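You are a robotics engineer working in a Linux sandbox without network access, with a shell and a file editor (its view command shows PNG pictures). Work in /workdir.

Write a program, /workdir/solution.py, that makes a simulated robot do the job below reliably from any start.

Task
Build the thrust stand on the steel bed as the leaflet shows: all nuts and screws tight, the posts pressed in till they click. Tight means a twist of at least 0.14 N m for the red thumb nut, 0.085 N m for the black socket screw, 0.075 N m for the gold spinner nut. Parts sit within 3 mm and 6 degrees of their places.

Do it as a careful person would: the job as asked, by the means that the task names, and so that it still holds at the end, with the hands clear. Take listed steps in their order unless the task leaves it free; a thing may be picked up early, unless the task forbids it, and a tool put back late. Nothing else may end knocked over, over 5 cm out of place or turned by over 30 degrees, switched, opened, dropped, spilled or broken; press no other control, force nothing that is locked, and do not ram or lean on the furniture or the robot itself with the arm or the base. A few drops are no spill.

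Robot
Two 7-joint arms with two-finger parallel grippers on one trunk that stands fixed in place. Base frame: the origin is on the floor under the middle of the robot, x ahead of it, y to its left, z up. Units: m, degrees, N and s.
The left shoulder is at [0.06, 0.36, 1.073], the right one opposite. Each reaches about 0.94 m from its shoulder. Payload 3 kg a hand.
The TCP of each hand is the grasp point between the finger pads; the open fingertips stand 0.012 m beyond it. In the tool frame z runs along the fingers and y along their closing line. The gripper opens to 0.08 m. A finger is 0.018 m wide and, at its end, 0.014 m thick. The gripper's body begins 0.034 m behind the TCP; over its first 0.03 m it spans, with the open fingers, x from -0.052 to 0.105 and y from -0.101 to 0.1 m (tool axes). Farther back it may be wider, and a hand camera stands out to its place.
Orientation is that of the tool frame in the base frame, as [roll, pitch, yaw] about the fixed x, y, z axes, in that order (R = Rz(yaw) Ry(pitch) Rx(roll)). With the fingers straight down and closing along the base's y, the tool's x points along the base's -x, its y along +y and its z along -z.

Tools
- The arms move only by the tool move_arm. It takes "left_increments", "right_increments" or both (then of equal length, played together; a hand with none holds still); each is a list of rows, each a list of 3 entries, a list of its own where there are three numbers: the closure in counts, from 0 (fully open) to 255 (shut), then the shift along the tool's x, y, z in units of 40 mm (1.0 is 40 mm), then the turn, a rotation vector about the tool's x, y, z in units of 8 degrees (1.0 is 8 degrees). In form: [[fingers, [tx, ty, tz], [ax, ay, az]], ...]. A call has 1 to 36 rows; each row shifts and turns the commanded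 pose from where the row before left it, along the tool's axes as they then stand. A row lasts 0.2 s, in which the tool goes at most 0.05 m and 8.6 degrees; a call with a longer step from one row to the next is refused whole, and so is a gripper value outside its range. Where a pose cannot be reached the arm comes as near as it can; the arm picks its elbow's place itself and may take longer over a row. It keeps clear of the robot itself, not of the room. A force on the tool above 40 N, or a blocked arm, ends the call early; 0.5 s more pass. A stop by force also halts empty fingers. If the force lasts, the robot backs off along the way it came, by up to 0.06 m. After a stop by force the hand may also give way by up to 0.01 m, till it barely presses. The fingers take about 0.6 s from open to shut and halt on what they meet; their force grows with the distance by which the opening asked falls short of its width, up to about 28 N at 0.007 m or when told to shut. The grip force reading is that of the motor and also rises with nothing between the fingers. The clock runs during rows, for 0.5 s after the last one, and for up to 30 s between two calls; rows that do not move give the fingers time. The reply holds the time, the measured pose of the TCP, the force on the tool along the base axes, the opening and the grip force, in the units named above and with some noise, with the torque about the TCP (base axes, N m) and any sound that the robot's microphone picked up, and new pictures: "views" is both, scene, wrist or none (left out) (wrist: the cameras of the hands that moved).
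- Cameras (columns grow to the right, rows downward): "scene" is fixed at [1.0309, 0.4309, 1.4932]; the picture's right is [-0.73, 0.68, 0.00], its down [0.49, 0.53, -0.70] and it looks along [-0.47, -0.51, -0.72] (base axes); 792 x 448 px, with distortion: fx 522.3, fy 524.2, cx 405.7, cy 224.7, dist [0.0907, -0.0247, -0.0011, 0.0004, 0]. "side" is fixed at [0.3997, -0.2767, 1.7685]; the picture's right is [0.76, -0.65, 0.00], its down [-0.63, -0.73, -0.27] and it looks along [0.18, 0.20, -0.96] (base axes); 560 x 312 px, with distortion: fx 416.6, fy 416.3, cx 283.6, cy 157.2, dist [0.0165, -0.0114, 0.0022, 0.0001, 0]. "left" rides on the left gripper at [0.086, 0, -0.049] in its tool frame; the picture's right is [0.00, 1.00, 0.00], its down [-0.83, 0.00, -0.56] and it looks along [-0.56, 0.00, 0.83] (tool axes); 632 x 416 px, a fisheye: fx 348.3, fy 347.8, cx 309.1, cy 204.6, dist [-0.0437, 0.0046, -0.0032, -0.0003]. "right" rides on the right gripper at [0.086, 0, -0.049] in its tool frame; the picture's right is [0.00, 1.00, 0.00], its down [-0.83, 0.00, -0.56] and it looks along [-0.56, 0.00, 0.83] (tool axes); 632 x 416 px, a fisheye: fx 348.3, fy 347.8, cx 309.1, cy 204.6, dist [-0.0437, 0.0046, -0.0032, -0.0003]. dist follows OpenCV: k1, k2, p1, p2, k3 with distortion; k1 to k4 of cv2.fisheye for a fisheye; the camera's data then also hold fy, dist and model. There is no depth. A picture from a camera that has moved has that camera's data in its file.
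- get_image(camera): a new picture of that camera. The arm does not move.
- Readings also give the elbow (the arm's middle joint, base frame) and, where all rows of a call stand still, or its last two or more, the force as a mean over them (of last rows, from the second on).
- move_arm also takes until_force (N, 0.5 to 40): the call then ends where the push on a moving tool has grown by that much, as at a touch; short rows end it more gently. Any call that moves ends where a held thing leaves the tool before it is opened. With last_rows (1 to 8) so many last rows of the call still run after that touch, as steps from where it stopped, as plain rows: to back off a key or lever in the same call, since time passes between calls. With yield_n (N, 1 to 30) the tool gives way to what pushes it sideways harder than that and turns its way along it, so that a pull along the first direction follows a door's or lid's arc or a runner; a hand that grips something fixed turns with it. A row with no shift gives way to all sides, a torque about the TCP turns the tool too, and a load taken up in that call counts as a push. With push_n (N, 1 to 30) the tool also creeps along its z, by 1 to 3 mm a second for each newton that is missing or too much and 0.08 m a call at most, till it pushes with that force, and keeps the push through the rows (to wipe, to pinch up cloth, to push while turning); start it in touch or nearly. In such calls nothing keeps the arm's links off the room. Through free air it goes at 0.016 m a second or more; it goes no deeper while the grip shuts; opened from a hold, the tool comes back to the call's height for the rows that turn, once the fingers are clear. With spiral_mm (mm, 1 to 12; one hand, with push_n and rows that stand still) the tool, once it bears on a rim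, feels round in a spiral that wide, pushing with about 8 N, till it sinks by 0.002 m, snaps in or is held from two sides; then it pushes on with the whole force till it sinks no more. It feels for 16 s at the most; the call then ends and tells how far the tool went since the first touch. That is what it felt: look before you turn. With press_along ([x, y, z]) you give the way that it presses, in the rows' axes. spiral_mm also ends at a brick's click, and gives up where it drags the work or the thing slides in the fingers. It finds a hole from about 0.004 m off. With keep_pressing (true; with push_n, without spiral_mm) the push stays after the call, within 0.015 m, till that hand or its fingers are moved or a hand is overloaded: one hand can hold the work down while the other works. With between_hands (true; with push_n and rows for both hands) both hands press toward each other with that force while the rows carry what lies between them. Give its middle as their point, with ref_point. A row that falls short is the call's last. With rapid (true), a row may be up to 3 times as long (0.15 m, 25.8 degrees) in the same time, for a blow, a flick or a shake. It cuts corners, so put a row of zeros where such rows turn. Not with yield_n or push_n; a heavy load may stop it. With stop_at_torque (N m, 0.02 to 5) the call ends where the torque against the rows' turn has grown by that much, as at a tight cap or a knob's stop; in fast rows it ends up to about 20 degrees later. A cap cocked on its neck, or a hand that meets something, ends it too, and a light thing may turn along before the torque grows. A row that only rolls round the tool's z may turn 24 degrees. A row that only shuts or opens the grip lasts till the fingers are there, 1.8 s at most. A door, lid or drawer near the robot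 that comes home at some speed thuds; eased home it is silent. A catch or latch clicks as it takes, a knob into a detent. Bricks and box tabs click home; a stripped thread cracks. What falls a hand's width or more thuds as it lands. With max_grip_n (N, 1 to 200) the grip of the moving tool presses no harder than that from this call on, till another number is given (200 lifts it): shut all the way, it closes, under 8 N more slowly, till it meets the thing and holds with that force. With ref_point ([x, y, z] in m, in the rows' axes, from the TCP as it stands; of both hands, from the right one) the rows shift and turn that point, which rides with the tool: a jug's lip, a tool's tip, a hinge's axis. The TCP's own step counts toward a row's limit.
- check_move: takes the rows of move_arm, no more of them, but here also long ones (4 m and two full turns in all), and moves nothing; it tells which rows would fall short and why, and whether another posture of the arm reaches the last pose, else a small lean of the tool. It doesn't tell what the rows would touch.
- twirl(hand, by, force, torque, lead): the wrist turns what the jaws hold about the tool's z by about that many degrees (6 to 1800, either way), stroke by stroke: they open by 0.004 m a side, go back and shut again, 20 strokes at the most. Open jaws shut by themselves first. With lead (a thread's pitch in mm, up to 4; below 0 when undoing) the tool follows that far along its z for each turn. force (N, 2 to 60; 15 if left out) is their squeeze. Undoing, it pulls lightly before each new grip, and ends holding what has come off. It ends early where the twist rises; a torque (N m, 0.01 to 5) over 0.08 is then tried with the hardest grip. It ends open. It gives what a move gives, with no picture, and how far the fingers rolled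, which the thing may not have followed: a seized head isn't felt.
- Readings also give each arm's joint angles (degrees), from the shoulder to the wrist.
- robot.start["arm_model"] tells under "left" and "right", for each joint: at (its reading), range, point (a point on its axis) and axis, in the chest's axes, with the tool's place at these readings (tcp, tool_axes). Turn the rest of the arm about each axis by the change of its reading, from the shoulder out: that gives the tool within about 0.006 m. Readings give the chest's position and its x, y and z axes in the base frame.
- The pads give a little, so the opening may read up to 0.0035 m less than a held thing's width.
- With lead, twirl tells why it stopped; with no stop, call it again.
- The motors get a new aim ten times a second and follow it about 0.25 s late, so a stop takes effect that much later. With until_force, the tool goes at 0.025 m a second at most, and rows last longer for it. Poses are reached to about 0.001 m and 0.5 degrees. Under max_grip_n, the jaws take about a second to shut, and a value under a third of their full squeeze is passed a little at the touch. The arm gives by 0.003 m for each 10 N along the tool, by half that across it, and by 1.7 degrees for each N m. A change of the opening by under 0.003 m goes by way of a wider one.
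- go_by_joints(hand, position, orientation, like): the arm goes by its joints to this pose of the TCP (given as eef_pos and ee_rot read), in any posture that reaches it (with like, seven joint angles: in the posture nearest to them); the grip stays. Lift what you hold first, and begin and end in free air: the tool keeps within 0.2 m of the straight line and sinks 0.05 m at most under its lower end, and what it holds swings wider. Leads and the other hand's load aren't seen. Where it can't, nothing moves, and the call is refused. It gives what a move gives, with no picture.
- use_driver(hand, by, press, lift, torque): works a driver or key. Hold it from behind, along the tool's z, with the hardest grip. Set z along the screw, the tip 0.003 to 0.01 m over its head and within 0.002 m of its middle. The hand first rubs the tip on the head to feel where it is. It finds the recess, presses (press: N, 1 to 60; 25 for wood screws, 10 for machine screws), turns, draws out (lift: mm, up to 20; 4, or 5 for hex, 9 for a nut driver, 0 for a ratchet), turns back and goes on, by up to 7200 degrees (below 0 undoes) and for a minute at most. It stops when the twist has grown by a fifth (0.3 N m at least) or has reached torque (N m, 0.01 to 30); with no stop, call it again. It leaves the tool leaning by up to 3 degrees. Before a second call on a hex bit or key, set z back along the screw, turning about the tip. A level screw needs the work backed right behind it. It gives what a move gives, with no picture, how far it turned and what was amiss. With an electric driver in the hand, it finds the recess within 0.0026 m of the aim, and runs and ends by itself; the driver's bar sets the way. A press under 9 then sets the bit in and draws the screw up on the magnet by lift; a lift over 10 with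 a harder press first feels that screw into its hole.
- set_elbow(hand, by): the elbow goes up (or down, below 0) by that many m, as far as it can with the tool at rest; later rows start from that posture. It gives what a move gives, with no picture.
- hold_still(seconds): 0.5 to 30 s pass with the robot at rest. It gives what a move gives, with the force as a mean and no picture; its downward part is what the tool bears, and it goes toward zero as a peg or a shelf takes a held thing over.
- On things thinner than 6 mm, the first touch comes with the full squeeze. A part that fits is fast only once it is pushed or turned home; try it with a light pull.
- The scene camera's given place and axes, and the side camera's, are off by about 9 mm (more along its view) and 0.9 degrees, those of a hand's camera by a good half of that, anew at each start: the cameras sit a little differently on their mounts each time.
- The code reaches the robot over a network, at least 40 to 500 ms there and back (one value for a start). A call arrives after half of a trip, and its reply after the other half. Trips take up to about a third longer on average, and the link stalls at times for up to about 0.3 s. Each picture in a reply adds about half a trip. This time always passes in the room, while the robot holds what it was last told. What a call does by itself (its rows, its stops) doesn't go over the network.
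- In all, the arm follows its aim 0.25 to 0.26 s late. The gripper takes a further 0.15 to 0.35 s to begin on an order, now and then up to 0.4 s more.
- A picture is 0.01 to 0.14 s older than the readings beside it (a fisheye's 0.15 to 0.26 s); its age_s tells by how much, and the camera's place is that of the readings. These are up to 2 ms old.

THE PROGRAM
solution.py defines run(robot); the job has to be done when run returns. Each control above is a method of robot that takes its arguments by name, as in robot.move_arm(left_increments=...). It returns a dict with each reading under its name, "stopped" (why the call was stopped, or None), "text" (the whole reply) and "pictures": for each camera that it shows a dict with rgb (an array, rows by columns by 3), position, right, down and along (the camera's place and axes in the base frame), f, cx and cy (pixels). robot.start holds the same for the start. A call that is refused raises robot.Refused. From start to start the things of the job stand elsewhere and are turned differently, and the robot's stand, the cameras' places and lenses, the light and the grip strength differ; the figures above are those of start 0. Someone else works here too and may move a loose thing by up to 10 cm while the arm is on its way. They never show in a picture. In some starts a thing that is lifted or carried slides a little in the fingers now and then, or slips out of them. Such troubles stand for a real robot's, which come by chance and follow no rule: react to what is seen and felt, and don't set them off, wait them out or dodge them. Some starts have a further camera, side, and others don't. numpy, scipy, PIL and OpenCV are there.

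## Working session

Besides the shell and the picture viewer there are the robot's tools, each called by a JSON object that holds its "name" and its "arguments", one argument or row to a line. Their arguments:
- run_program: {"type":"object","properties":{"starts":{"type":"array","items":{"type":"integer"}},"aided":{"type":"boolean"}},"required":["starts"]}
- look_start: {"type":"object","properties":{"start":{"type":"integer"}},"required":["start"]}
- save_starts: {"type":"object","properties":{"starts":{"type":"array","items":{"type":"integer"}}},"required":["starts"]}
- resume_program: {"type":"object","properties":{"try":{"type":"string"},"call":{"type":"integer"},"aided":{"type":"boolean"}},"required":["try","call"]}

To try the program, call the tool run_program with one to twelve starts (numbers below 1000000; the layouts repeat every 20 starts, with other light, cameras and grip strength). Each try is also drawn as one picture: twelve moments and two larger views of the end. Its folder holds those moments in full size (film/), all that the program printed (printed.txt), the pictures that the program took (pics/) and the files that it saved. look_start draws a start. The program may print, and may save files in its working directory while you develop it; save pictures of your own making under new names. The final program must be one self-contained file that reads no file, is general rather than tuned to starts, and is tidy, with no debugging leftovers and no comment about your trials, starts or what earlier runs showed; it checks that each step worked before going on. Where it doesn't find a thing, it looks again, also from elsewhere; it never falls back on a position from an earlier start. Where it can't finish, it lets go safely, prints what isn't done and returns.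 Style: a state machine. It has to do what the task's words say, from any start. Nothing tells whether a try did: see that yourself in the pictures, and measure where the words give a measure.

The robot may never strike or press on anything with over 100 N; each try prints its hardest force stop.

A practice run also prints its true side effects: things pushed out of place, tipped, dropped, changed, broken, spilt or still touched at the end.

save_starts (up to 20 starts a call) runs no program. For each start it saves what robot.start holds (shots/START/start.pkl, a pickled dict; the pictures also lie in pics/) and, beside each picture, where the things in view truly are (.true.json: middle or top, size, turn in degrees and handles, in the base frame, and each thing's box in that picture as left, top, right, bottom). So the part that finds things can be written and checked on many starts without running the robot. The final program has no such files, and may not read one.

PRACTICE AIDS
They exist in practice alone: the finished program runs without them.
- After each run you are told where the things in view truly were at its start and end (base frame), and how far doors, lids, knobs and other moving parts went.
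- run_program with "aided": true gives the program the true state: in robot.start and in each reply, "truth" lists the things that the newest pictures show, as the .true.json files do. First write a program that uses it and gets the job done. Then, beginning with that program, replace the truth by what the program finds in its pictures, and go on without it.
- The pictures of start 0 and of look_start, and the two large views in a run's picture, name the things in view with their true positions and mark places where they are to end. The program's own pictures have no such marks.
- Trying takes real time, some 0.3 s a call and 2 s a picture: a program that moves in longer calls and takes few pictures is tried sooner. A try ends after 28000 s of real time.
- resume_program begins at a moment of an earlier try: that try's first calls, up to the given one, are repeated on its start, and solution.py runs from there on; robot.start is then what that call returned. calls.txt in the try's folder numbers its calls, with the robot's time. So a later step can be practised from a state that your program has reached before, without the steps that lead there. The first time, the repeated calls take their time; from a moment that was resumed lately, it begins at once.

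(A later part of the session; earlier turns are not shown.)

```bash
cd /workdir; ls dev; wc -l dev/p*.py
```

```text
a.py
ba0.py
ba1.py
base.py
build.sh
cal1.pk
cal11.pk
cal111.pk
cal2.pk
cal31.pk
cal5.pk
cal51.pk
cal71.pk
cal91.pk
cam.py
e1.py
e2.py
e3.py
e4.py
e5.py
e6.py
fix11.npy
hook_early.py
lg.sh
lib.py
m1.py
m1a.py
m1b.py
m1c.py
m1d.py
m2.py
m3.py
m4.py
meas.py
old
p1_geometry.py
p2_shapes.py
p3_vision.py
p4_arm.py
p5_bench.py
p6_plan.py
p7_job.py
sheet.py
t1.py
t2.py
t3.py
t4.py
t5.py
t6.py
t7.py
t8.py
t_arm.py
tail.py
tap.py
wall.py
   88 dev/p1_geometry.py
  244 dev/p2_shapes.py
  388 dev/p3_vision.py
  203 dev/p4_arm.py
  138 dev/p5_bench.py
  146 dev/p6_plan.py
  643 dev/p7_job.py
 1850 total
```

```bash
cd /workdir/dev; cat p1_geometry.py p2_shapes.py
```

```text
"""Builds the thrust stand of the leaflet with a two-armed robot.

A state machine walks through the leaflet's steps. Every part is found with a
hand camera by fitting its shape to the pictures, is looked at again just
before it is gripped and once more in the fingers, is set in by feel, and is
checked in its place before the next step begins.
"""
import enum
import functools
import itertools
import math
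from dataclasses import dataclass

import cv2
import numpy as np
from scipy.spatial import ConvexHull
from scipy.spatial.transform import Rotation

MM = 0.001
UP = np.array([0.0, 0.0, 1.0])


# --------------------------------------------------------------------------
# Poses (4 x 4 matrices)
# --------------------------------------------------------------------------

def shift(x=0.0, y=0.0, z=0.0):
    pose = np.eye(4)
    pose[:3, 3] = x, y, z
    return pose


def turn(axis, degrees):
    pose = np.eye(4)
    pose[:3, :3] = Rotation.from_euler(axis, degrees, degrees=True).as_matrix()
    return pose


def flat(x, y, z, yaw=0.0):
    return shift(x, y, z) @ turn("z", yaw)


def raised(pose, height):
    return shift(z=height) @ pose


def inverse(pose):
    return np.linalg.inv(pose)


def apply(pose, points):
    return np.asarray(points, float) @ pose[:3, :3].T + pose[:3, 3]


def apply_each(poses, points):
    return points @ poses[:, :3, :3].transpose(0, 2, 1) + poses[:, None, :3, 3]


def yaw_of(pose):
    return math.degrees(math.atan2(pose[1, 0], pose[0, 0]))


def lean_of(pose):
    """Angle between the pose's z axis and straight up."""
    return math.degrees(math.acos(np.clip(pose[2, 2], -1, 1)))


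def wrap(angle, period=360.0):
    return (angle + period / 2) % period - period / 2


def angle_between(a, b):
    return math.degrees(Rotation.from_matrix(a[:3, :3].T @ b[:3, :3]).magnitude())


def distance(a, b):
    return float(np.linalg.norm(a[:3, 3] - b[:3, 3]))


def unit(vectors):
    vectors = np.asarray(vectors, float)
    return vectors / (np.linalg.norm(vectors, axis=-1, keepdims=True) + 1e-12)


def pointing_down(position, yaw=0.0, tilt=0.0):
    """Tool pose with the fingers down. At yaw 0 the camera is on the robot's
    side; a positive tilt, about the closing line, lowers the camera."""
    return flat(*position, yaw) @ turn("y", 180.0 - tilt)


# --------------------------------------------------------------------------
# Shapes: unions of convex solids, drawn in millimetres
# --------------------------------------------------------------------------

def box(x, y, z):
    return np.array([[a, b, c] for a in x for b in y for c in z], float)


def circle(radius, x=0.0, y=0.0, z=0.0, sides=24):
    angles = np.linspace(0, 2 * math.pi, sides, endpoint=False)
    return np.stack([x + radius * np.cos(angles), y + radius * np.sin(angles), z + 0 * angles], 1)


def lathe(*profile, x=0.0, y=0.0, sides=24):
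    """Solid of revolution through the given (radius, height) pairs."""
    return np.vstack([circle(radius, x, y, z, sides) for radius, z in profile])


def rod(radius, z, x=0.0, y=0.0, sides=24):
    return lathe((radius, z[0]), (radius, z[1]), x=x, y=y, sides=sides)


def slab(x, y, z, corner):
    """Box with rounded upright edges."""
    return np.vstack([rod(corner, z, a, b, 20) for a in (x[0] + corner, x[1] - corner)
                      for b in (y[0] + corner, y[1] - corner)])


def panel(x, y, z):
    return box(x, y, [z])[[0, 1, 3, 2]]


def cut_up(start, end, spacing):
    count = max(1, round(np.linalg.norm(end - start) / spacing))
    return start + (np.arange(count)[:, None] + 0.5) / count * (end - start)


class Shape:
    """Convex solids, each with its paint, and marks (holes, labels) on top faces.

    It holds points along all edges, each with its direction and the normals of
    the two faces that meet there, and points spread over the painted faces."""

    def __init__(self, solids, marks=(), spacing=2.0):
        hulls = [ConvexHull(corners * MM) for _, corners in solids]
        self.corners = np.vstack([hull.points[hull.vertices] for hull in hulls])
        planes = [np.unique(hull.equations.round(6), axis=0) for hull in hulls]
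        self.solids = [(hull.points, faces) for hull, faces in zip(hulls, planes)]
        self.planes = np.vstack(planes)
        self.first_planes = np.cumsum([0] + [len(p) for p in planes[:-1]])
        self.centre = (self.corners.min(0) + self.corners.max(0)) / 2
        self.radius = np.linalg.norm(self.corners - self.centre, axis=1).max()
        self.height = self.corners[:, 2].max()
        self._trace_edges(hulls, marks, spacing * MM)
        self._spread_skin(hulls, [paint for paint, _ in solids], marks, 1.5 * spacing * MM)
        outermost = np.vstack([self.corners, self.points])
        self.probes = outermost[np.unique(np.round(outermost / (4 * MM)), axis=0, return_index=True)[1]]
        self.cloud = np.vstack([self.corners, self.points[self.sharp], self.skin])

    def depth(self, points):
        """How far each point lies outside the shape (below 0: inside)."""
        beyond = points @ self.planes[:, :3].T + self.planes[:, 3]
        return np.maximum.reduceat(beyond, self.first_planes, axis=1).min(1)

    def shades(self, points, eye):
        """Which of the points the shape hides from an eye."""
        beyond = points @ self.planes[:, :3].T + self.planes[:, 3] + 0.1 * MM
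        rate = (eye - points) @ self.planes[:, :3].T + 1e-12
        crossing = -beyond / rate
        enter = np.maximum.reduceat(np.where(rate < 0, crossing, 0), self.first_planes, axis=1)
        leave = np.minimum.reduceat(np.where(rate > 0, crossing, 1), self.first_planes, axis=1)
        return (np.maximum(enter, 0) < np.minimum(leave, 1)).any(1)

    def _trace_edges(self, hulls, marks, spacing):
        rows = []
        for hull in hulls:
            for face, (corners, others) in enumerate(zip(hull.simplices, hull.neighbors)):
                for skipped, other in enumerate(others):
                    normals = hull.equations[[face, other], :3]
                    if other > face and normals[0] @ normals[1] < 0.9999:
                        start, end = hull.points[np.delete(corners, skipped)]
                        rows += [(point, unit(end - start), *normals)
                                 for point in cut_up(start, end, spacing)]
        rows = np.array(rows)
        points, first, second = rows[:, 0], rows[:, 2], rows[:, 3]
        cosine = (first * second).sum(1, keepdims=True)
        free = np.ones(len(rows), bool)
        for face, other in ((first, second), (second, first)):
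            onward = unit(other - cosine * face)
            free &= (cosine[:, 0] > 0.7) | (self.depth(points + 0.5 * MM * (onward - face)) > 0)
        rows = list(rows[free & (self.depth(points) > -0.05 * MM)])
        solid_count = len(rows)
        for _, line in marks:
            for start, end in zip(line * MM, np.roll(line, -1, 0) * MM):
                rows += [(point, unit(end - start), UP, UP) for point in cut_up(start, end, spacing)]
        rows = np.array(rows)
        self.points, self.along, self.faces = rows[:, 0], rows[:, 1], rows[:, 2:]
        self.marked = np.arange(len(rows)) >= solid_count
        self.sharp = self.marked | ((rows[:, 2] * rows[:, 3]).sum(1) < 0.7)

    def _spread_skin(self, hulls, paints, marks, spacing):
        dice = np.random.default_rng(0)
        points, normals, names = [], [], []
        for hull, paint in zip(hulls, paints):
            corners = hull.points[hull.simplices]
            areas = np.linalg.norm(np.cross(*(corners[:, 1:] - corners[:, :1]).swapaxes(0, 1)), axis=1)
            picks = dice.choice(len(areas), int(hull.area / spacing ** 2) + 1, p=areas / areas.sum())
            points.append((dice.dirichlet([1, 1, 1], len(picks))[..., None] * corners[picks]).sum(1))
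            normals.append(hull.equations[picks, :3])
            names += [paint or ""] * len(picks)
        points, normals, names = np.vstack(points), np.vstack(normals), np.array(names, "U8")
        for paint, line in marks:
            inside = (np.abs(points / MM - line.mean(0)) < np.ptp(line, axis=0) / 2 + 0.01).all(1)
            names[inside] = paint or ""
        bare = self.depth(points + 0.2 * MM * normals) > 0
        self.skin, self.skin_normals, self.paints = points[bare], normals[bare], names[bare]


STUDS = (-82.0, -129.0)
SCREW_HOLES = (24.0, -24.0)
GUARD_RADIUS = 79.0
GUARD_SPOTS = circle(GUARD_RADIUS, sides=3)[:, :2]
RACK_HOLES = (-45.0, 0.0, 45.0)


def blade(side):
    stations = ((6, -3.5, 4), (16, -5.7, 5.5), (28, -7.8, 6.8), (35, -8.3, 6.3), (42, -8.6, 4.8),
                (50, -8.9, 2.8), (56, -8.6, 0.4), (61, -7.6, -2.8), (63.3, -6.5, -4.8))
    return np.array([[side * x, side * y, z] for x, *edges in stations for y in edges for z in (4, 5)])


def ring_wall(index, pieces=36):
    ends = [index, (index + 1) % pieces]
    return np.vstack([circle(r, z=z, sides=pieces)[ends] for r in (69.2, 73.6) for z in (0, 16)])


BED = Shape([("steel", slab((-151.5, 91.5), (-80, 80), (-10, 0), 8))]
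            + [(None, rod(3, (0, 46), x, sides=12)) for x in STUDS] + [(None, rod(4.5, (0, 9), sides=12))],
            [("black", circle(4.1, x, y)) for x, y in GUARD_SPOTS], spacing=6)
SPACER = Shape([("brass", box((-35.5, 35.5), (-12, 12), (0, 12)))],
               [(None, circle(3.3, x, z=12, sides=16)) for x in (-23.5, 23.5)])
CELL = Shape([("silver", box((-141, 34), (-12, 12), (0, 22))), (None, rod(2.5, (22, 26.5), sides=12))],
             [("red", panel((-119, -92), (-8, 8), 22))]
             + [(None, circle(3.3, x, z=22, sides=16)) for x in STUDS]
             + [(None, circle(3.0, x, z=22, sides=16)) for x in SCREW_HOLES], spacing=3)
THUMB_NUT = Shape([("red", lathe((8.3, 0), (9.8, 3.5), (9.8, 14)))], [(None, circle(3.2, z=14, sides=16))])
MOTOR = Shape([("black", box((-33, 33), (-16, 16), (8, 14))),
               ("black", box((-33, 33), (-16, -12.7), (0, 8))), ("black", box((-33, 33), (12.7, 16), (0, 8))),
               ("black", rod(14, (14, 30))), (None, rod(14, (30, 32))), (None, rod(2.5, (32, 48), sides=12))],
              [(None, circle(14, z=32))])
SCREW = Shape([("black", lathe((2, 0), (3, 1.3), (3, 12), sides=16)),
               ("black", lathe((5, 12), (5, 17.4), (4.3, 18), sides=16))], spacing=1.5)
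DRIVER = Shape([(None, rod(2.8, (0, 62), sides=12)), ("blue", lathe((8, 62), (12.5, 67.5), (12.7, 135))),
                (None, lathe((12.5, 135), (12.5, 140.5), (9, 143)))], spacing=3)
PROPELLER = Shape([("pink", rod(6.75, (0, 9))), ("pink", blade(1)), ("pink", blade(-1))],
                  [(None, circle(2.6, z=9, sides=12))])
SPINNER = Shape([("brass", lathe((7.95, 0), (7.9, 8), (7.2, 13), (4.5, 18), (0.8, 22)))])
POST = Shape([(None, lathe((2.5, 0), (4, 2), (4, 8), sides=16)), (None, rod(8, (8, 10))),
              (None, lathe((6.45, 10), (6.45, 63), (6, 63.5))),
              (None, lathe((3, 63.5), (3, 73.5), (1.2, 75.5), sides=16))])
RING = Shape([("orange", ring_wall(index)) for index in range(36)]
             + [("orange", rod(8, (0, 16), x, y)) for x, y in GUARD_SPOTS],
             [(None, circle(3.4, x, y, 16, 16)) for x, y in GUARD_SPOTS], spacing=5)
RACK = Shape([("wood", box((-62.5, 62.5), (-15, 15), (0, 14)))], spacing=3)
DRIVER_STAND = Shape([("wood", box((-22, 22), (-17, 17), (0, 40))), ("wood", box((-112, -22), (-17, 17), (0, 14)))],
                     [(None, circle(3.2, x, z=14, sides=12)) for x in (-91, -49)], spacing=3)
PROPELLER_STAND = Shape([("wood", box((-21, 21), (-15, 15), (0, 6))), (None, rod(4, (6, 13), sides=12))],
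                        spacing=3)
LEAFLET = Shape([("white", np.vstack([box((0, 4), (-210, 210), [5]), box((152, 156), (-210, 210), [265])])),
                 (None, np.vstack([box((10, 190), (-205, 205), [0]), box([154], (-205, 205), [255])]))],
                spacing=12)


HAND = Shape([(None, corners) for corners in (
    box((-22, 22), (-104, 104), (-60, -34)), box((-30, 30), (-104, 104), (-110, -60)),
    box((-30, 30), (-92, 92), (-152, -110)), rod(45, (-160, -100), sides=12), rod(52, (-260, -160), sides=12),
    box((-53, -20), (-18, 18), (-84, -39)), box((20, 80), (-9, 9), (-98, -68)),
    box((74, 114), (-18, 18), (-84, -46)))], spacing=4.5)
CAMERA_ON_TOOL = np.array([0.086, 0.0, -0.049])
CAMERA_SIGHT = unit([-0.56, 0.0, 0.83])
FULL_OPENING = 80 * MM


@functools.lru_cache(maxsize=None)
def finger_shape(opening_mm):
    inner = opening_mm / 2
    sections = ((9, 14, (-6, 12)), (10.5, 21, (-18, -6)), (10.5, 27, (-34, -18)))
    return Shape([(None, box((-half, half), (side * inner, side * (inner + thick)), z))
                  for half, thick, z in sections for side in (1, -1)], spacing=2.5)


def fingers(opening):
    return finger_shape(round(opening / MM))


@dataclass(eq=False)
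class Kind:
    """A sort of thing. Lengths are in millimetres, in the shape's own frame."""
    name: str
    shape: Shape
    level: float                 # height of the outline that shows from above
    period: float = 0.0          # it looks the same after such a turn; 0: round
    grips: tuple = ()            # (point between the pads, yaw of the closing line, width)
    falls: tuple = ()            # (roll, pitch) of the other ways it can lie
    rights_itself: float = 0.0   # lean from which it settles upright when let go


def round_grips(width, *heights):
    return tuple(((0, 0, height), yaw, width) for height in heights for yaw in np.arange(0, 180, 7.5))


WALL_GRIPS = tuple((tuple(apply(turn("z", yaw), (71.4, 0, 11))), yaw, 4.5)
                   for yaw in range(0, 360, 15) if yaw % 120 not in (0, 15, 105))
KINDS = {kind.name: kind for kind in (
    Kind("bed", BED, 0, 360),
    Kind("leaflet", LEAFLET, 5, 360),
    Kind("rack", RACK, 14, 180),
    Kind("driver stand", DRIVER_STAND, 14, 360),
    Kind("propeller stand", PROPELLER_STAND, 6, 180),
    Kind("spacer", SPACER, 12, 180, (((0, 0, 10), 90, 24), ((0, 0, 10), 0, 71)), ((90, 0),), 30),
    Kind("load cell", CELL, 22, 360, (((-53.5, 0, 11), 90, 24),), ((90, 0), (-90, 0))),
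    Kind("thumb nut", THUMB_NUT, 14, 0, round_grips(20, 10), ((0, 90), (0, 180)), 22),
    Kind("motor", MOTOR, 14, 180, (((0, 0, 12), 90, 32), ((0, 0, 12), 0, 66)), ((96, 0),), 20),
    Kind("screw", SCREW, 17, 0, round_grips(10, 17), ((0, 81), (0, 180))),
    Kind("driver", DRIVER, 143, 0, round_grips(25, 113), ((0, 90),)),
    Kind("propeller", PROPELLER, 5, 180, (((0, 0, 8.5), 90, 13.5),), ((180, 0),)),
    Kind("spinner nut", SPINNER, 12, 0, round_grips(16, 9.5), ((0, 92),), 22),
    Kind("post", POST, 63, 0, round_grips(13, 47), ((0, 92),)),
    Kind("guard ring", RING, 16, 120, WALL_GRIPS),
)}


@dataclass(eq=False)
class Thing:
    """A thing on the bench; its pose is None while it is in a hand or lost."""
    kind: Kind
    pose: np.ndarray = None
    last_seen: np.ndarray = None

    @property
    def centre(self):
        return apply(self.pose, self.kind.shape.centre)
```

```bash
cd /workdir/dev; cat p3_vision.py
```

```text
# --------------------------------------------------------------------------
# Pictures
# --------------------------------------------------------------------------

def ramp(value, low, high):
    return np.clip((value - low) / (high - low), 0, 1)


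def likeness(paint, rgb):
    """How well colours (0 to 255) agree with a paint, from 0 to 1."""
    colours = np.asarray(rgb, np.float32).reshape(-1, 1, 3)
    hue, saturation, value = cv2.cvtColor(colours, cv2.COLOR_RGB2HSV).reshape(-1, 3).T

    def tinted(middle, width, least):
        near = ramp(np.abs(wrap(hue - middle)), width + 6, width)
        return near * ramp(saturation, least - 0.12, least) * ramp(value, 20, 35)

    agreement = {
        "black": lambda: ramp(value, 70, 45) * ramp(saturation * value, 26, 16),
        "silver": lambda: ramp(saturation, 0.3, 0.15) * ramp(value, 45, 70),
        "white": lambda: ramp(saturation, 0.25, 0.15) * ramp(value, 70, 100),
        "red": lambda: tinted(0, 7, 0.5),
        "orange": lambda: tinted(16, 12, 0.5),
        "wood": lambda: tinted(30, 10, 0.3),
        "brass": lambda: tinted(47, 12, 0.3),
        "green": lambda: tinted(125, 28, 0.22),
        "steel": lambda: tinted(215, 18, 0.3),
        "blue": lambda: tinted(222, 14, 0.6),
        "pink": lambda: tinted(332, 18, 0.35),
    }[paint]()
    return agreement.reshape(np.shape(rgb)[:-1])


def contrast(step, mean):
    """A colour step relative to the colour about it, with brightness played
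    down so that shadows count for little."""
    size = np.linalg.norm(mean, axis=-1, keepdims=True) + 1e-6
    shade = (step * mean).sum(-1, keepdims=True) * mean / size ** 2
    return (step - 0.6 * shade) / (size + 40)


def saturate(strength):
    return strength ** 2 / (strength ** 2 + 0.035 ** 2)


def edge_field(image):
    """Edges as complex numbers: size from 0 to 1, angle twice that of the normal."""
    mean = cv2.GaussianBlur(image, (0, 0), 2.0)
    across = contrast(cv2.Sobel(image, -1, 1, 0, scale=0.25), mean)
    down = contrast(cv2.Sobel(image, -1, 0, 1, scale=0.25), mean)
    field = ((across + 1j * down) ** 2).sum(-1)
    return (field / (np.abs(field) + 0.05 ** 2)).astype(np.complex64)


class View:
    """A picture of a hand's fisheye camera. The mount, shared by all views of
    that camera, tells how the camera really sits relative to its given pose."""

    def __init__(self, picture, mount, tool, opening):
        self.rgb = np.asarray(picture["rgb"])
        self.focus = np.array([picture["f"], picture["fy"]])
        self.middle = np.array([picture["cx"], picture["cy"]])
        self.lens = np.append(np.array(picture["dist"], float)[::-1], 1.0)
        self.given = shift(*picture["position"])
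        axes = np.array([picture["right"], picture["down"], picture["along"]]).T
        self.given[:3, :3] = Rotation.from_matrix(axes).as_matrix()
        self.mount, self.tool = mount, tool
        self.fingers = fingers(opening)

    @property
    def pose(self):
        return self.given @ self.mount

    def project(self, points):
        pose = self.pose
        seen = (points - pose[:3, 3]) @ pose[:3, :3]
        off_axis = np.hypot(seen[..., 0], seen[..., 1]) + 1e-12
        angle = np.arctan2(off_axis, seen[..., 2])
        bent = angle * np.polyval(self.lens, np.minimum(angle, 1.3) ** 2)
        return seen[..., :2] * (bent / off_axis)[..., None] * self.focus + self.middle

    def holds(self, pixels, border=4):
        inside = (pixels > border) & (pixels < np.array(self.rgb.shape[1::-1]) - 1 - border)
        return inside.all(-1) & (np.linalg.norm((pixels - self.middle) / self.focus, axis=-1) < 1.0)

    def colours(self, pixels):
        return sample(self.rgb.astype(np.float32), pixels)

    def clear_of_fingers(self, pixels):
        clear = np.ones(self.rgb.shape[:2], np.float32)
        for corners in apply(self.tool, self.fingers.corners).reshape(-1, 8, 3):
            cv2.fillConvexPoly(clear, cv2.convexHull(self.project(corners).astype(np.int32)), 0)
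        return sample(cv2.erode(clear, np.ones((15, 15))), pixels)

    def sees(self, points, blockers):
        """Which points are in the picture, and hidden neither by the fingers
        nor by the blockers, which are (shape, pose) pairs."""
        seen = self.holds(self.project(points))
        eye = self.pose[:3, 3]
        for shape, pose in [(self.fingers, self.tool)] + list(blockers):
            back = inverse(pose)
            local, local_eye = apply(back, points), apply(back, eye)
            miss = np.cross(unit(local - local_eye), shape.centre - local_eye)
            near = np.flatnonzero(seen & (np.linalg.norm(miss, axis=1) < shape.radius))
            if len(near):
                seen[near] = ~shape.shades(local[near], local_eye)
        return seen


def sample(image, pixels):
    return cv2.remap(image, pixels.astype(np.float32), None, cv2.INTER_LINEAR,
                     borderMode=cv2.BORDER_REPLICATE)


# --------------------------------------------------------------------------
# Fitting a shape to pictures
# --------------------------------------------------------------------------

def twist_pose(twist):
    pose = shift(*twist[:3])
    pose[:3, :3] = Rotation.from_rotvec(twist[3:]).as_matrix()
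    return pose


def pose_twist(pose):
    return np.append(pose[:3, 3], Rotation.from_matrix(pose[:3, :3]).as_rotvec())


def spread(x=0.0, y=0.0, z=0.0, roll=0.0, pitch=0.0, yaw=0.0):
    """Uncertainty of a pose, from millimetres and degrees."""
    return np.append(np.array([x, y, z]) * MM, np.radians([roll, pitch, yaw])) + 1e-7


class Outline:
    """The edge points of a shape that a view shows."""

    def __init__(self, shape, pose, view, blockers=(), marks_only=False):
        to_eye = unit(apply(inverse(pose), view.pose[:3, 3]) - shape.points)
        facing = (shape.faces * to_eye[:, None]).sum(-1)
        rim = facing[:, 0] * facing[:, 1] < 0
        crease = shape.sharp & (facing.min(1) > 0.15)
        chosen = np.flatnonzero(crease & shape.marked if marks_only else rim | crease)
        chosen = chosen[view.sees(apply(pose, shape.points[chosen]), [(shape, pose), *blockers])]
        self.view = view
        self.local, self.along = shape.points[chosen], shape.along[chosen]
        self.weights = np.where(rim | shape.marked, 1.0, 0.4)[chosen]
        self.place(pose)

    def place(self, pose):
        self.points = apply(pose, self.local)
        self.pixels = self.view.project(self.points)
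        nudged = self.view.project(self.points[:, None] + 1e-5 * np.eye(3))
        self.slopes = (nudged - self.pixels[:, None]) / 1e-5
        self.tangents = unit(((self.along @ pose[:3, :3].T)[..., None] * self.slopes).sum(1))
        self.normals = self.tangents[:, ::-1] * [1, -1]

    def motion(self, frame):
        """Pixel motion (points, 6, 2) for a small twist of the shape in a frame."""
        slopes = self.slopes.swapaxes(1, 2)
        turning = np.cross((self.points - frame[:3, 3])[:, None], slopes)
        return np.concatenate([slopes @ frame[:3, :3], turning @ frame[:3, :3]], -1).swapaxes(1, 2)

    def match(self, reach):
        """Offset, along each normal, of the best edge within about so many
        pixels, and how clear that edge is."""
        steps = np.arange(-2 * reach - 1.5, 2 * reach + 1.51, 0.5)
        line = self.pixels[:, None] + steps[:, None] * self.normals[:, None]
        image = self.view.rgb.astype(np.float32)
        colours = sum(sample(image, line + side * self.tangents[:, None]) for side in (-1, 0, 1)) / 3
        strength = np.linalg.norm(contrast(colours[:, 4:] - colours[:, :-4],
                                           colours.mean(1, keepdims=True)), axis=-1)
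        before, here, after = strength[:, :-2], strength[:, 1:-1], strength[:, 2:]
        peak = (here >= before) & (here > after)
        offsets = steps[3:-3] + 0.25 * (before - after) / np.minimum(before + after - 2 * here, -1e-9)
        merit = np.where(peak, np.sqrt(here) * saturate(here) * np.exp(-0.5 * (offsets / reach) ** 2), 0)
        best = np.arange(len(merit)), merit.argmax(1)
        return np.where(peak[best], offsets[best], 0), np.where(peak[best], saturate(here[best]), 0)


def outlines(shape, pose, views, blockers, marks_only=False):
    found = [Outline(shape, pose, view, blockers, marks_only) for view in views]
    return [outline for outline in found if len(outline.points) >= 8]


def search(shape, pose, views, frame, span, blockers=()):
    """The best pose on a grid of twists, within a span about the given one."""
    lines = outlines(shape, pose, views, blockers)
    if not lines:
        return pose
    motions = [line.motion(frame) for line in lines]
    pixels = span * np.linalg.norm(np.vstack(motions), axis=-1).mean(0)
    for stride in np.arange(1.5, 12, 0.25):
        halves = np.round(pixels / stride).astype(int)
        if np.prod(2 * halves + 1) < 6000:
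            break
    axes = [np.linspace(-1, 1, 2 * half + 1) * width * (half > 0) for half, width in zip(halves, span)]
    twists = np.stack(np.meshgrid(*axes, indexing="ij"), -1).reshape(-1, 6)
    total, count = np.zeros(len(twists)), 0
    for line, motion in zip(lines, motions):
        field = edge_field(line.view.rgb.astype(np.float32))
        field = cv2.GaussianBlur(np.dstack([field.real, field.imag]), (0, 0), stride / 2)
        few = slice(None, None, len(motion) // 120 + 1)
        found = sample(field, line.pixels[few, None] + twists @ motion[few])
        angles = 2 * np.arctan2(line.normals[few, 1], line.normals[few, 0])
        wanted = np.stack([np.cos(angles), np.sin(angles)], -1)[:, None]
        total += line.weights[few] @ np.maximum((found * wanted).sum(-1), 0)
        count += line.weights[few].sum()
    best = twists[np.argmax(total / count * (1 - 0.08 * ((twists / span) ** 2).sum(1)))]
    return frame @ twist_pose(best) @ inverse(frame) @ pose


def refine(shape, pose, views, frame, doubt, blockers=(), reaches=(3, 2, 1.5, 1, 1),
           marks_only=False, mount_doubt=None):
    """Moves the pose, and with mount_doubt also the views' mount, till the
    shape's edges lie on those in the pictures."""
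    mount = views[0].mount
    stiffness = np.append(doubt, spread() if mount_doubt is None else mount_doubt) ** -2.0
    twist, start = np.zeros(6), inverse(frame) @ pose
    for index, reach in enumerate(reaches):
        if index % 3 == 0:
            lines = outlines(shape, pose, views, blockers, marks_only)
        if not lines:
            break
        rows, offsets, weights = [], [], []
        for line in lines:
            line.place(pose)
            offset, clearness = line.match(reach)
            motion = np.hstack([line.motion(frame @ shift(*twist[:3])), -line.motion(line.view.pose)])
            rows.append((motion * line.normals[:, None]).sum(-1))
            offsets.append(offset)
            weights.append(clearness * line.weights)
        rows, offsets, weights = np.vstack(rows), np.hstack(offsets), np.hstack(weights)
        drift = np.append(twist, 0 * twist if mount_doubt is None else pose_twist(mount))
        step = np.zeros(12)
        for _ in range(4):
            trust = 0.5 * weights / (1 + ((offsets - rows @ step) / (0.5 * reach)) ** 2) ** 2
            step = np.linalg.solve(rows.T * trust @ rows + np.diag(stiffness),
                                   rows.T @ (trust * offsets) - stiffness * drift)
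        twist += step[:6]
        pose = frame @ twist_pose(twist) @ start
        if mount_doubt is not None:
            mount[:] = mount @ twist_pose(step[6:])
    return pose


def agreement(shape, pose, views, blockers=()):
    """The share of the shape's edges, and of its paint, that the views bear out."""
    hits, edges, painted = 0.0, 0.0, []
    for line in outlines(shape, pose, views, blockers):
        offsets, clearness = line.match(1.0)
        hits += line.weights @ (clearness * np.exp(-0.5 * (offsets / 0.9) ** 2))
        edges += line.weights.sum()
        to_eye = unit(apply(inverse(pose), line.view.pose[:3, 3]) - shape.skin)
        chosen = np.flatnonzero(((shape.skin_normals * to_eye).sum(1) > 0.3) & (shape.paints != ""))
        chosen = chosen[line.view.sees(apply(pose, shape.skin[chosen]), [(shape, pose), *blockers])]
        for paint in set(shape.paints[chosen]):
            points = apply(pose, shape.skin[chosen[shape.paints[chosen] == paint]])
            painted += list(likeness(paint, line.view.colours(line.view.project(points)[None])[0]))
    return hits / max(edges, 12), float(np.mean(painted)) if painted else 1.0


def nearest_views(point, views, count=3):
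    showing = [view for view in views if view.sees(point[None], ())[0]]
    return sorted(showing, key=lambda view: np.linalg.norm(view.pose[:3, 3] - point))[:count]


# --------------------------------------------------------------------------
# Searching the bench
# --------------------------------------------------------------------------

class TopView:
    """Several views laid over each other in one level plane; rows run along y."""

    def __init__(self, views, area, height, step):
        self.step = step
        self.xs, self.ys = (np.arange(low, high, step) for low, high in area)
        grid = np.stack(np.broadcast_arrays(self.xs[None], self.ys[:, None], height), -1)
        self.layers, self.weights = [], []
        for view in views:
            pixels = view.project(grid)
            rise = view.pose[2, 3] - height
            sharpness = (rise / np.linalg.norm(grid - view.pose[:3, 3], axis=-1)) ** 6 / rise ** 2
            smooth = cv2.GaussianBlur(view.rgb.astype(np.float32), (0, 0), 0.35 * step * view.focus[0] / rise)
            self.layers.append(sample(smooth, pixels))
            self.weights.append(sharpness * view.holds(pixels) * view.clear_of_fingers(pixels))
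        self.weights = (self.weights / (np.sum(self.weights, 0) + 1e-3)).astype(np.float32)

    def blend(self, measure):
        return sum(weight * measure(layer) for layer, weight in zip(self.layers, self.weights))

    def paint(self, name):
        return self.blend(lambda layer: likeness(name, layer)).astype(np.float32)


def resting(shape, roll=0.0, pitch=0.0):
    """Pose of a shape that lies, so turned, on the plane z = 0 with its middle over the origin."""
    pose = turn("y", pitch) @ turn("x", roll)
    x, y, _ = apply(pose, shape.centre)
    return shift(-x, -y, -apply(pose, shape.corners)[:, 2].min()) @ pose


def likely_spots(shape, rest, level, yaws, views, area, count):
    """Poses (the rest pose, shifted and turned) that make the shape's outline at
    a level, and its main paint, agree best with the views."""
    step = float(np.clip(shape.radius / 28, 1.5 * MM, 5 * MM))
    top = TopView(views, area, level, step)
    above = apply(inverse(rest), [0, 0, 10.0])
    facing = shape.faces @ unit(above)
    points, skin = apply(rest, shape.points), apply(rest, shape.skin)
    shown = ((facing.max(1) > 0.01) & (shape.sharp | (facing.min(1) <= 0.01))
             & (np.abs(points[:, 2] - level) < 9 * MM) & ~shape.shades(shape.points, above))
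    names, counts = np.unique(shape.paints[shape.paints != ""], return_counts=True)
    paint = names[counts.argmax()] if len(names) else None
    painted = (shape.paints == paint) & (np.abs(skin[:, 2] - level) < 25 * MM) & ~shape.shades(shape.skin, above)
    edges = cv2.GaussianBlur(top.blend(edge_field).view(np.float32).reshape(len(top.ys), -1, 2), (0, 0), 0.7)
    maps = [edges[..., 0], edges[..., 1]] + ([top.paint(paint)] if painted.any() else [])
    half = int(np.linalg.norm(skin[:, :2], axis=1).max() / step) + 6

    def stamp(spots, values, yaw):
        kernel = np.zeros((2 * half + 1, 2 * half + 1), np.float32)
        columns, rows = (np.round(apply(turn("z", yaw), spots)[:, :2] / step).astype(int) + half).T
        np.add.at(kernel, (rows, columns), values)
        return kernel

    best, best_yaw = np.full(maps[0].shape, -1.0), np.zeros(maps[0].shape)
    for yaw in yaws:
        along = shape.along[shown] @ (turn("z", yaw) @ rest)[:2, :3].T
        wanted = -(along[:, 0] + 1j * along[:, 1]) ** 2 / max(shown.sum(), 1)
        kernels = [stamp(points[shown], wanted.real, yaw), stamp(points[shown], wanted.imag, yaw)]
        inside, whole = stamp(skin[painted], 1, yaw) > 0, np.uint8(stamp(skin, 1, yaw) > 0)
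        around = cv2.dilate(whole, np.ones((9, 9))) - cv2.dilate(whole, np.ones((5, 5)))
        kernels.append(np.float32(0.5 * inside / max(inside.sum(), 1) - 0.4 * around / around.sum()))
        response = sum(cv2.filter2D(image, -1, kernel, borderType=cv2.BORDER_CONSTANT)
                       for image, kernel in zip(maps, kernels))
        best_yaw[response > best] = yaw
        best = np.maximum(best, response)
    rows, columns = np.nonzero(best >= cv2.dilate(best, np.ones((9, 9))))
    order = np.argsort(-best[rows, columns])[:count]
    return [flat(top.xs[column], top.ys[row], 0, best_yaw[row, column]) @ rest
            for row, column in zip(rows[order], columns[order])]


def upright_frame(shape, pose):
    return shift(*apply(pose, shape.centre))


def merit(shape, pose, views, blockers=()):
    edges, paint = agreement(shape, pose, views, blockers)
    return edges * (0.4 + 0.6 * min(1.0, paint / 0.6))


def settle_on(kind, pose, views, blockers, span_mm):
    """Fits a thing that lies at a known height near the given pose; gives its merit and pose."""
    shape = kind.shape
    turns = kind.period > 0 or 30 < lean_of(pose) < 150
    span_degrees = min(12.0, math.degrees(span_mm * MM / shape.radius)) * turns
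    pose = search(shape, pose, views, upright_frame(shape, pose),
                  spread(span_mm, span_mm, yaw=span_degrees), blockers)
    pose = refine(shape, pose, views, upright_frame(shape, pose), spread(3, 3, yaw=5 * turns), blockers)
    return merit(shape, pose, views, blockers), pose


def fit_within(shape, pose, views, blockers, pivot, span, doubt):
    """Searches and refines a pose, turning the shape about a point of its own."""
    pose = search(shape, pose, views, shift(*apply(pose, pivot)), span, blockers)
    pose = refine(shape, pose, views, shift(*apply(pose, pivot)), doubt, blockers)
    return merit(shape, pose, views, blockers), pose


def fit_in_fingers(shape, pose, view, contact):
    """Fits a held thing, which may have slid down or swung between the pads."""
    line = view.tool[:3, 1]
    frame = shift(*apply(view.tool, contact))
    frame[:3, :3] = np.stack([unit(np.cross(line, UP)), line, unit(UP - line[2] * line)], 1)
    steady = refine(shape, pose, [view], frame, spread(0.5, 0.3, 0.7, 0.3, 0.7, 0.5))
    fits = [(merit(shape, steady, [view]) + 0.06, steady)]
    for slide in (0, 7, 14, 21):
        slid = frame @ shift(z=-slide * MM) @ inverse(frame) @ pose
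        slid = search(shape, slid, [view], frame, spread(2.5, 0, 4, 0, min(12, 0.25 / shape.radius)))
        slid = refine(shape, slid, [view], frame, spread(1, 0.3, 2, 0.3, 3, 0.5))
        fits.append((merit(shape, slid, [view]) - 0.002 * slide, slid))
    return best_of(fits)


def best_of(fits):
    return max(fits, key=lambda fit: fit[0], default=(0.0, None))
```

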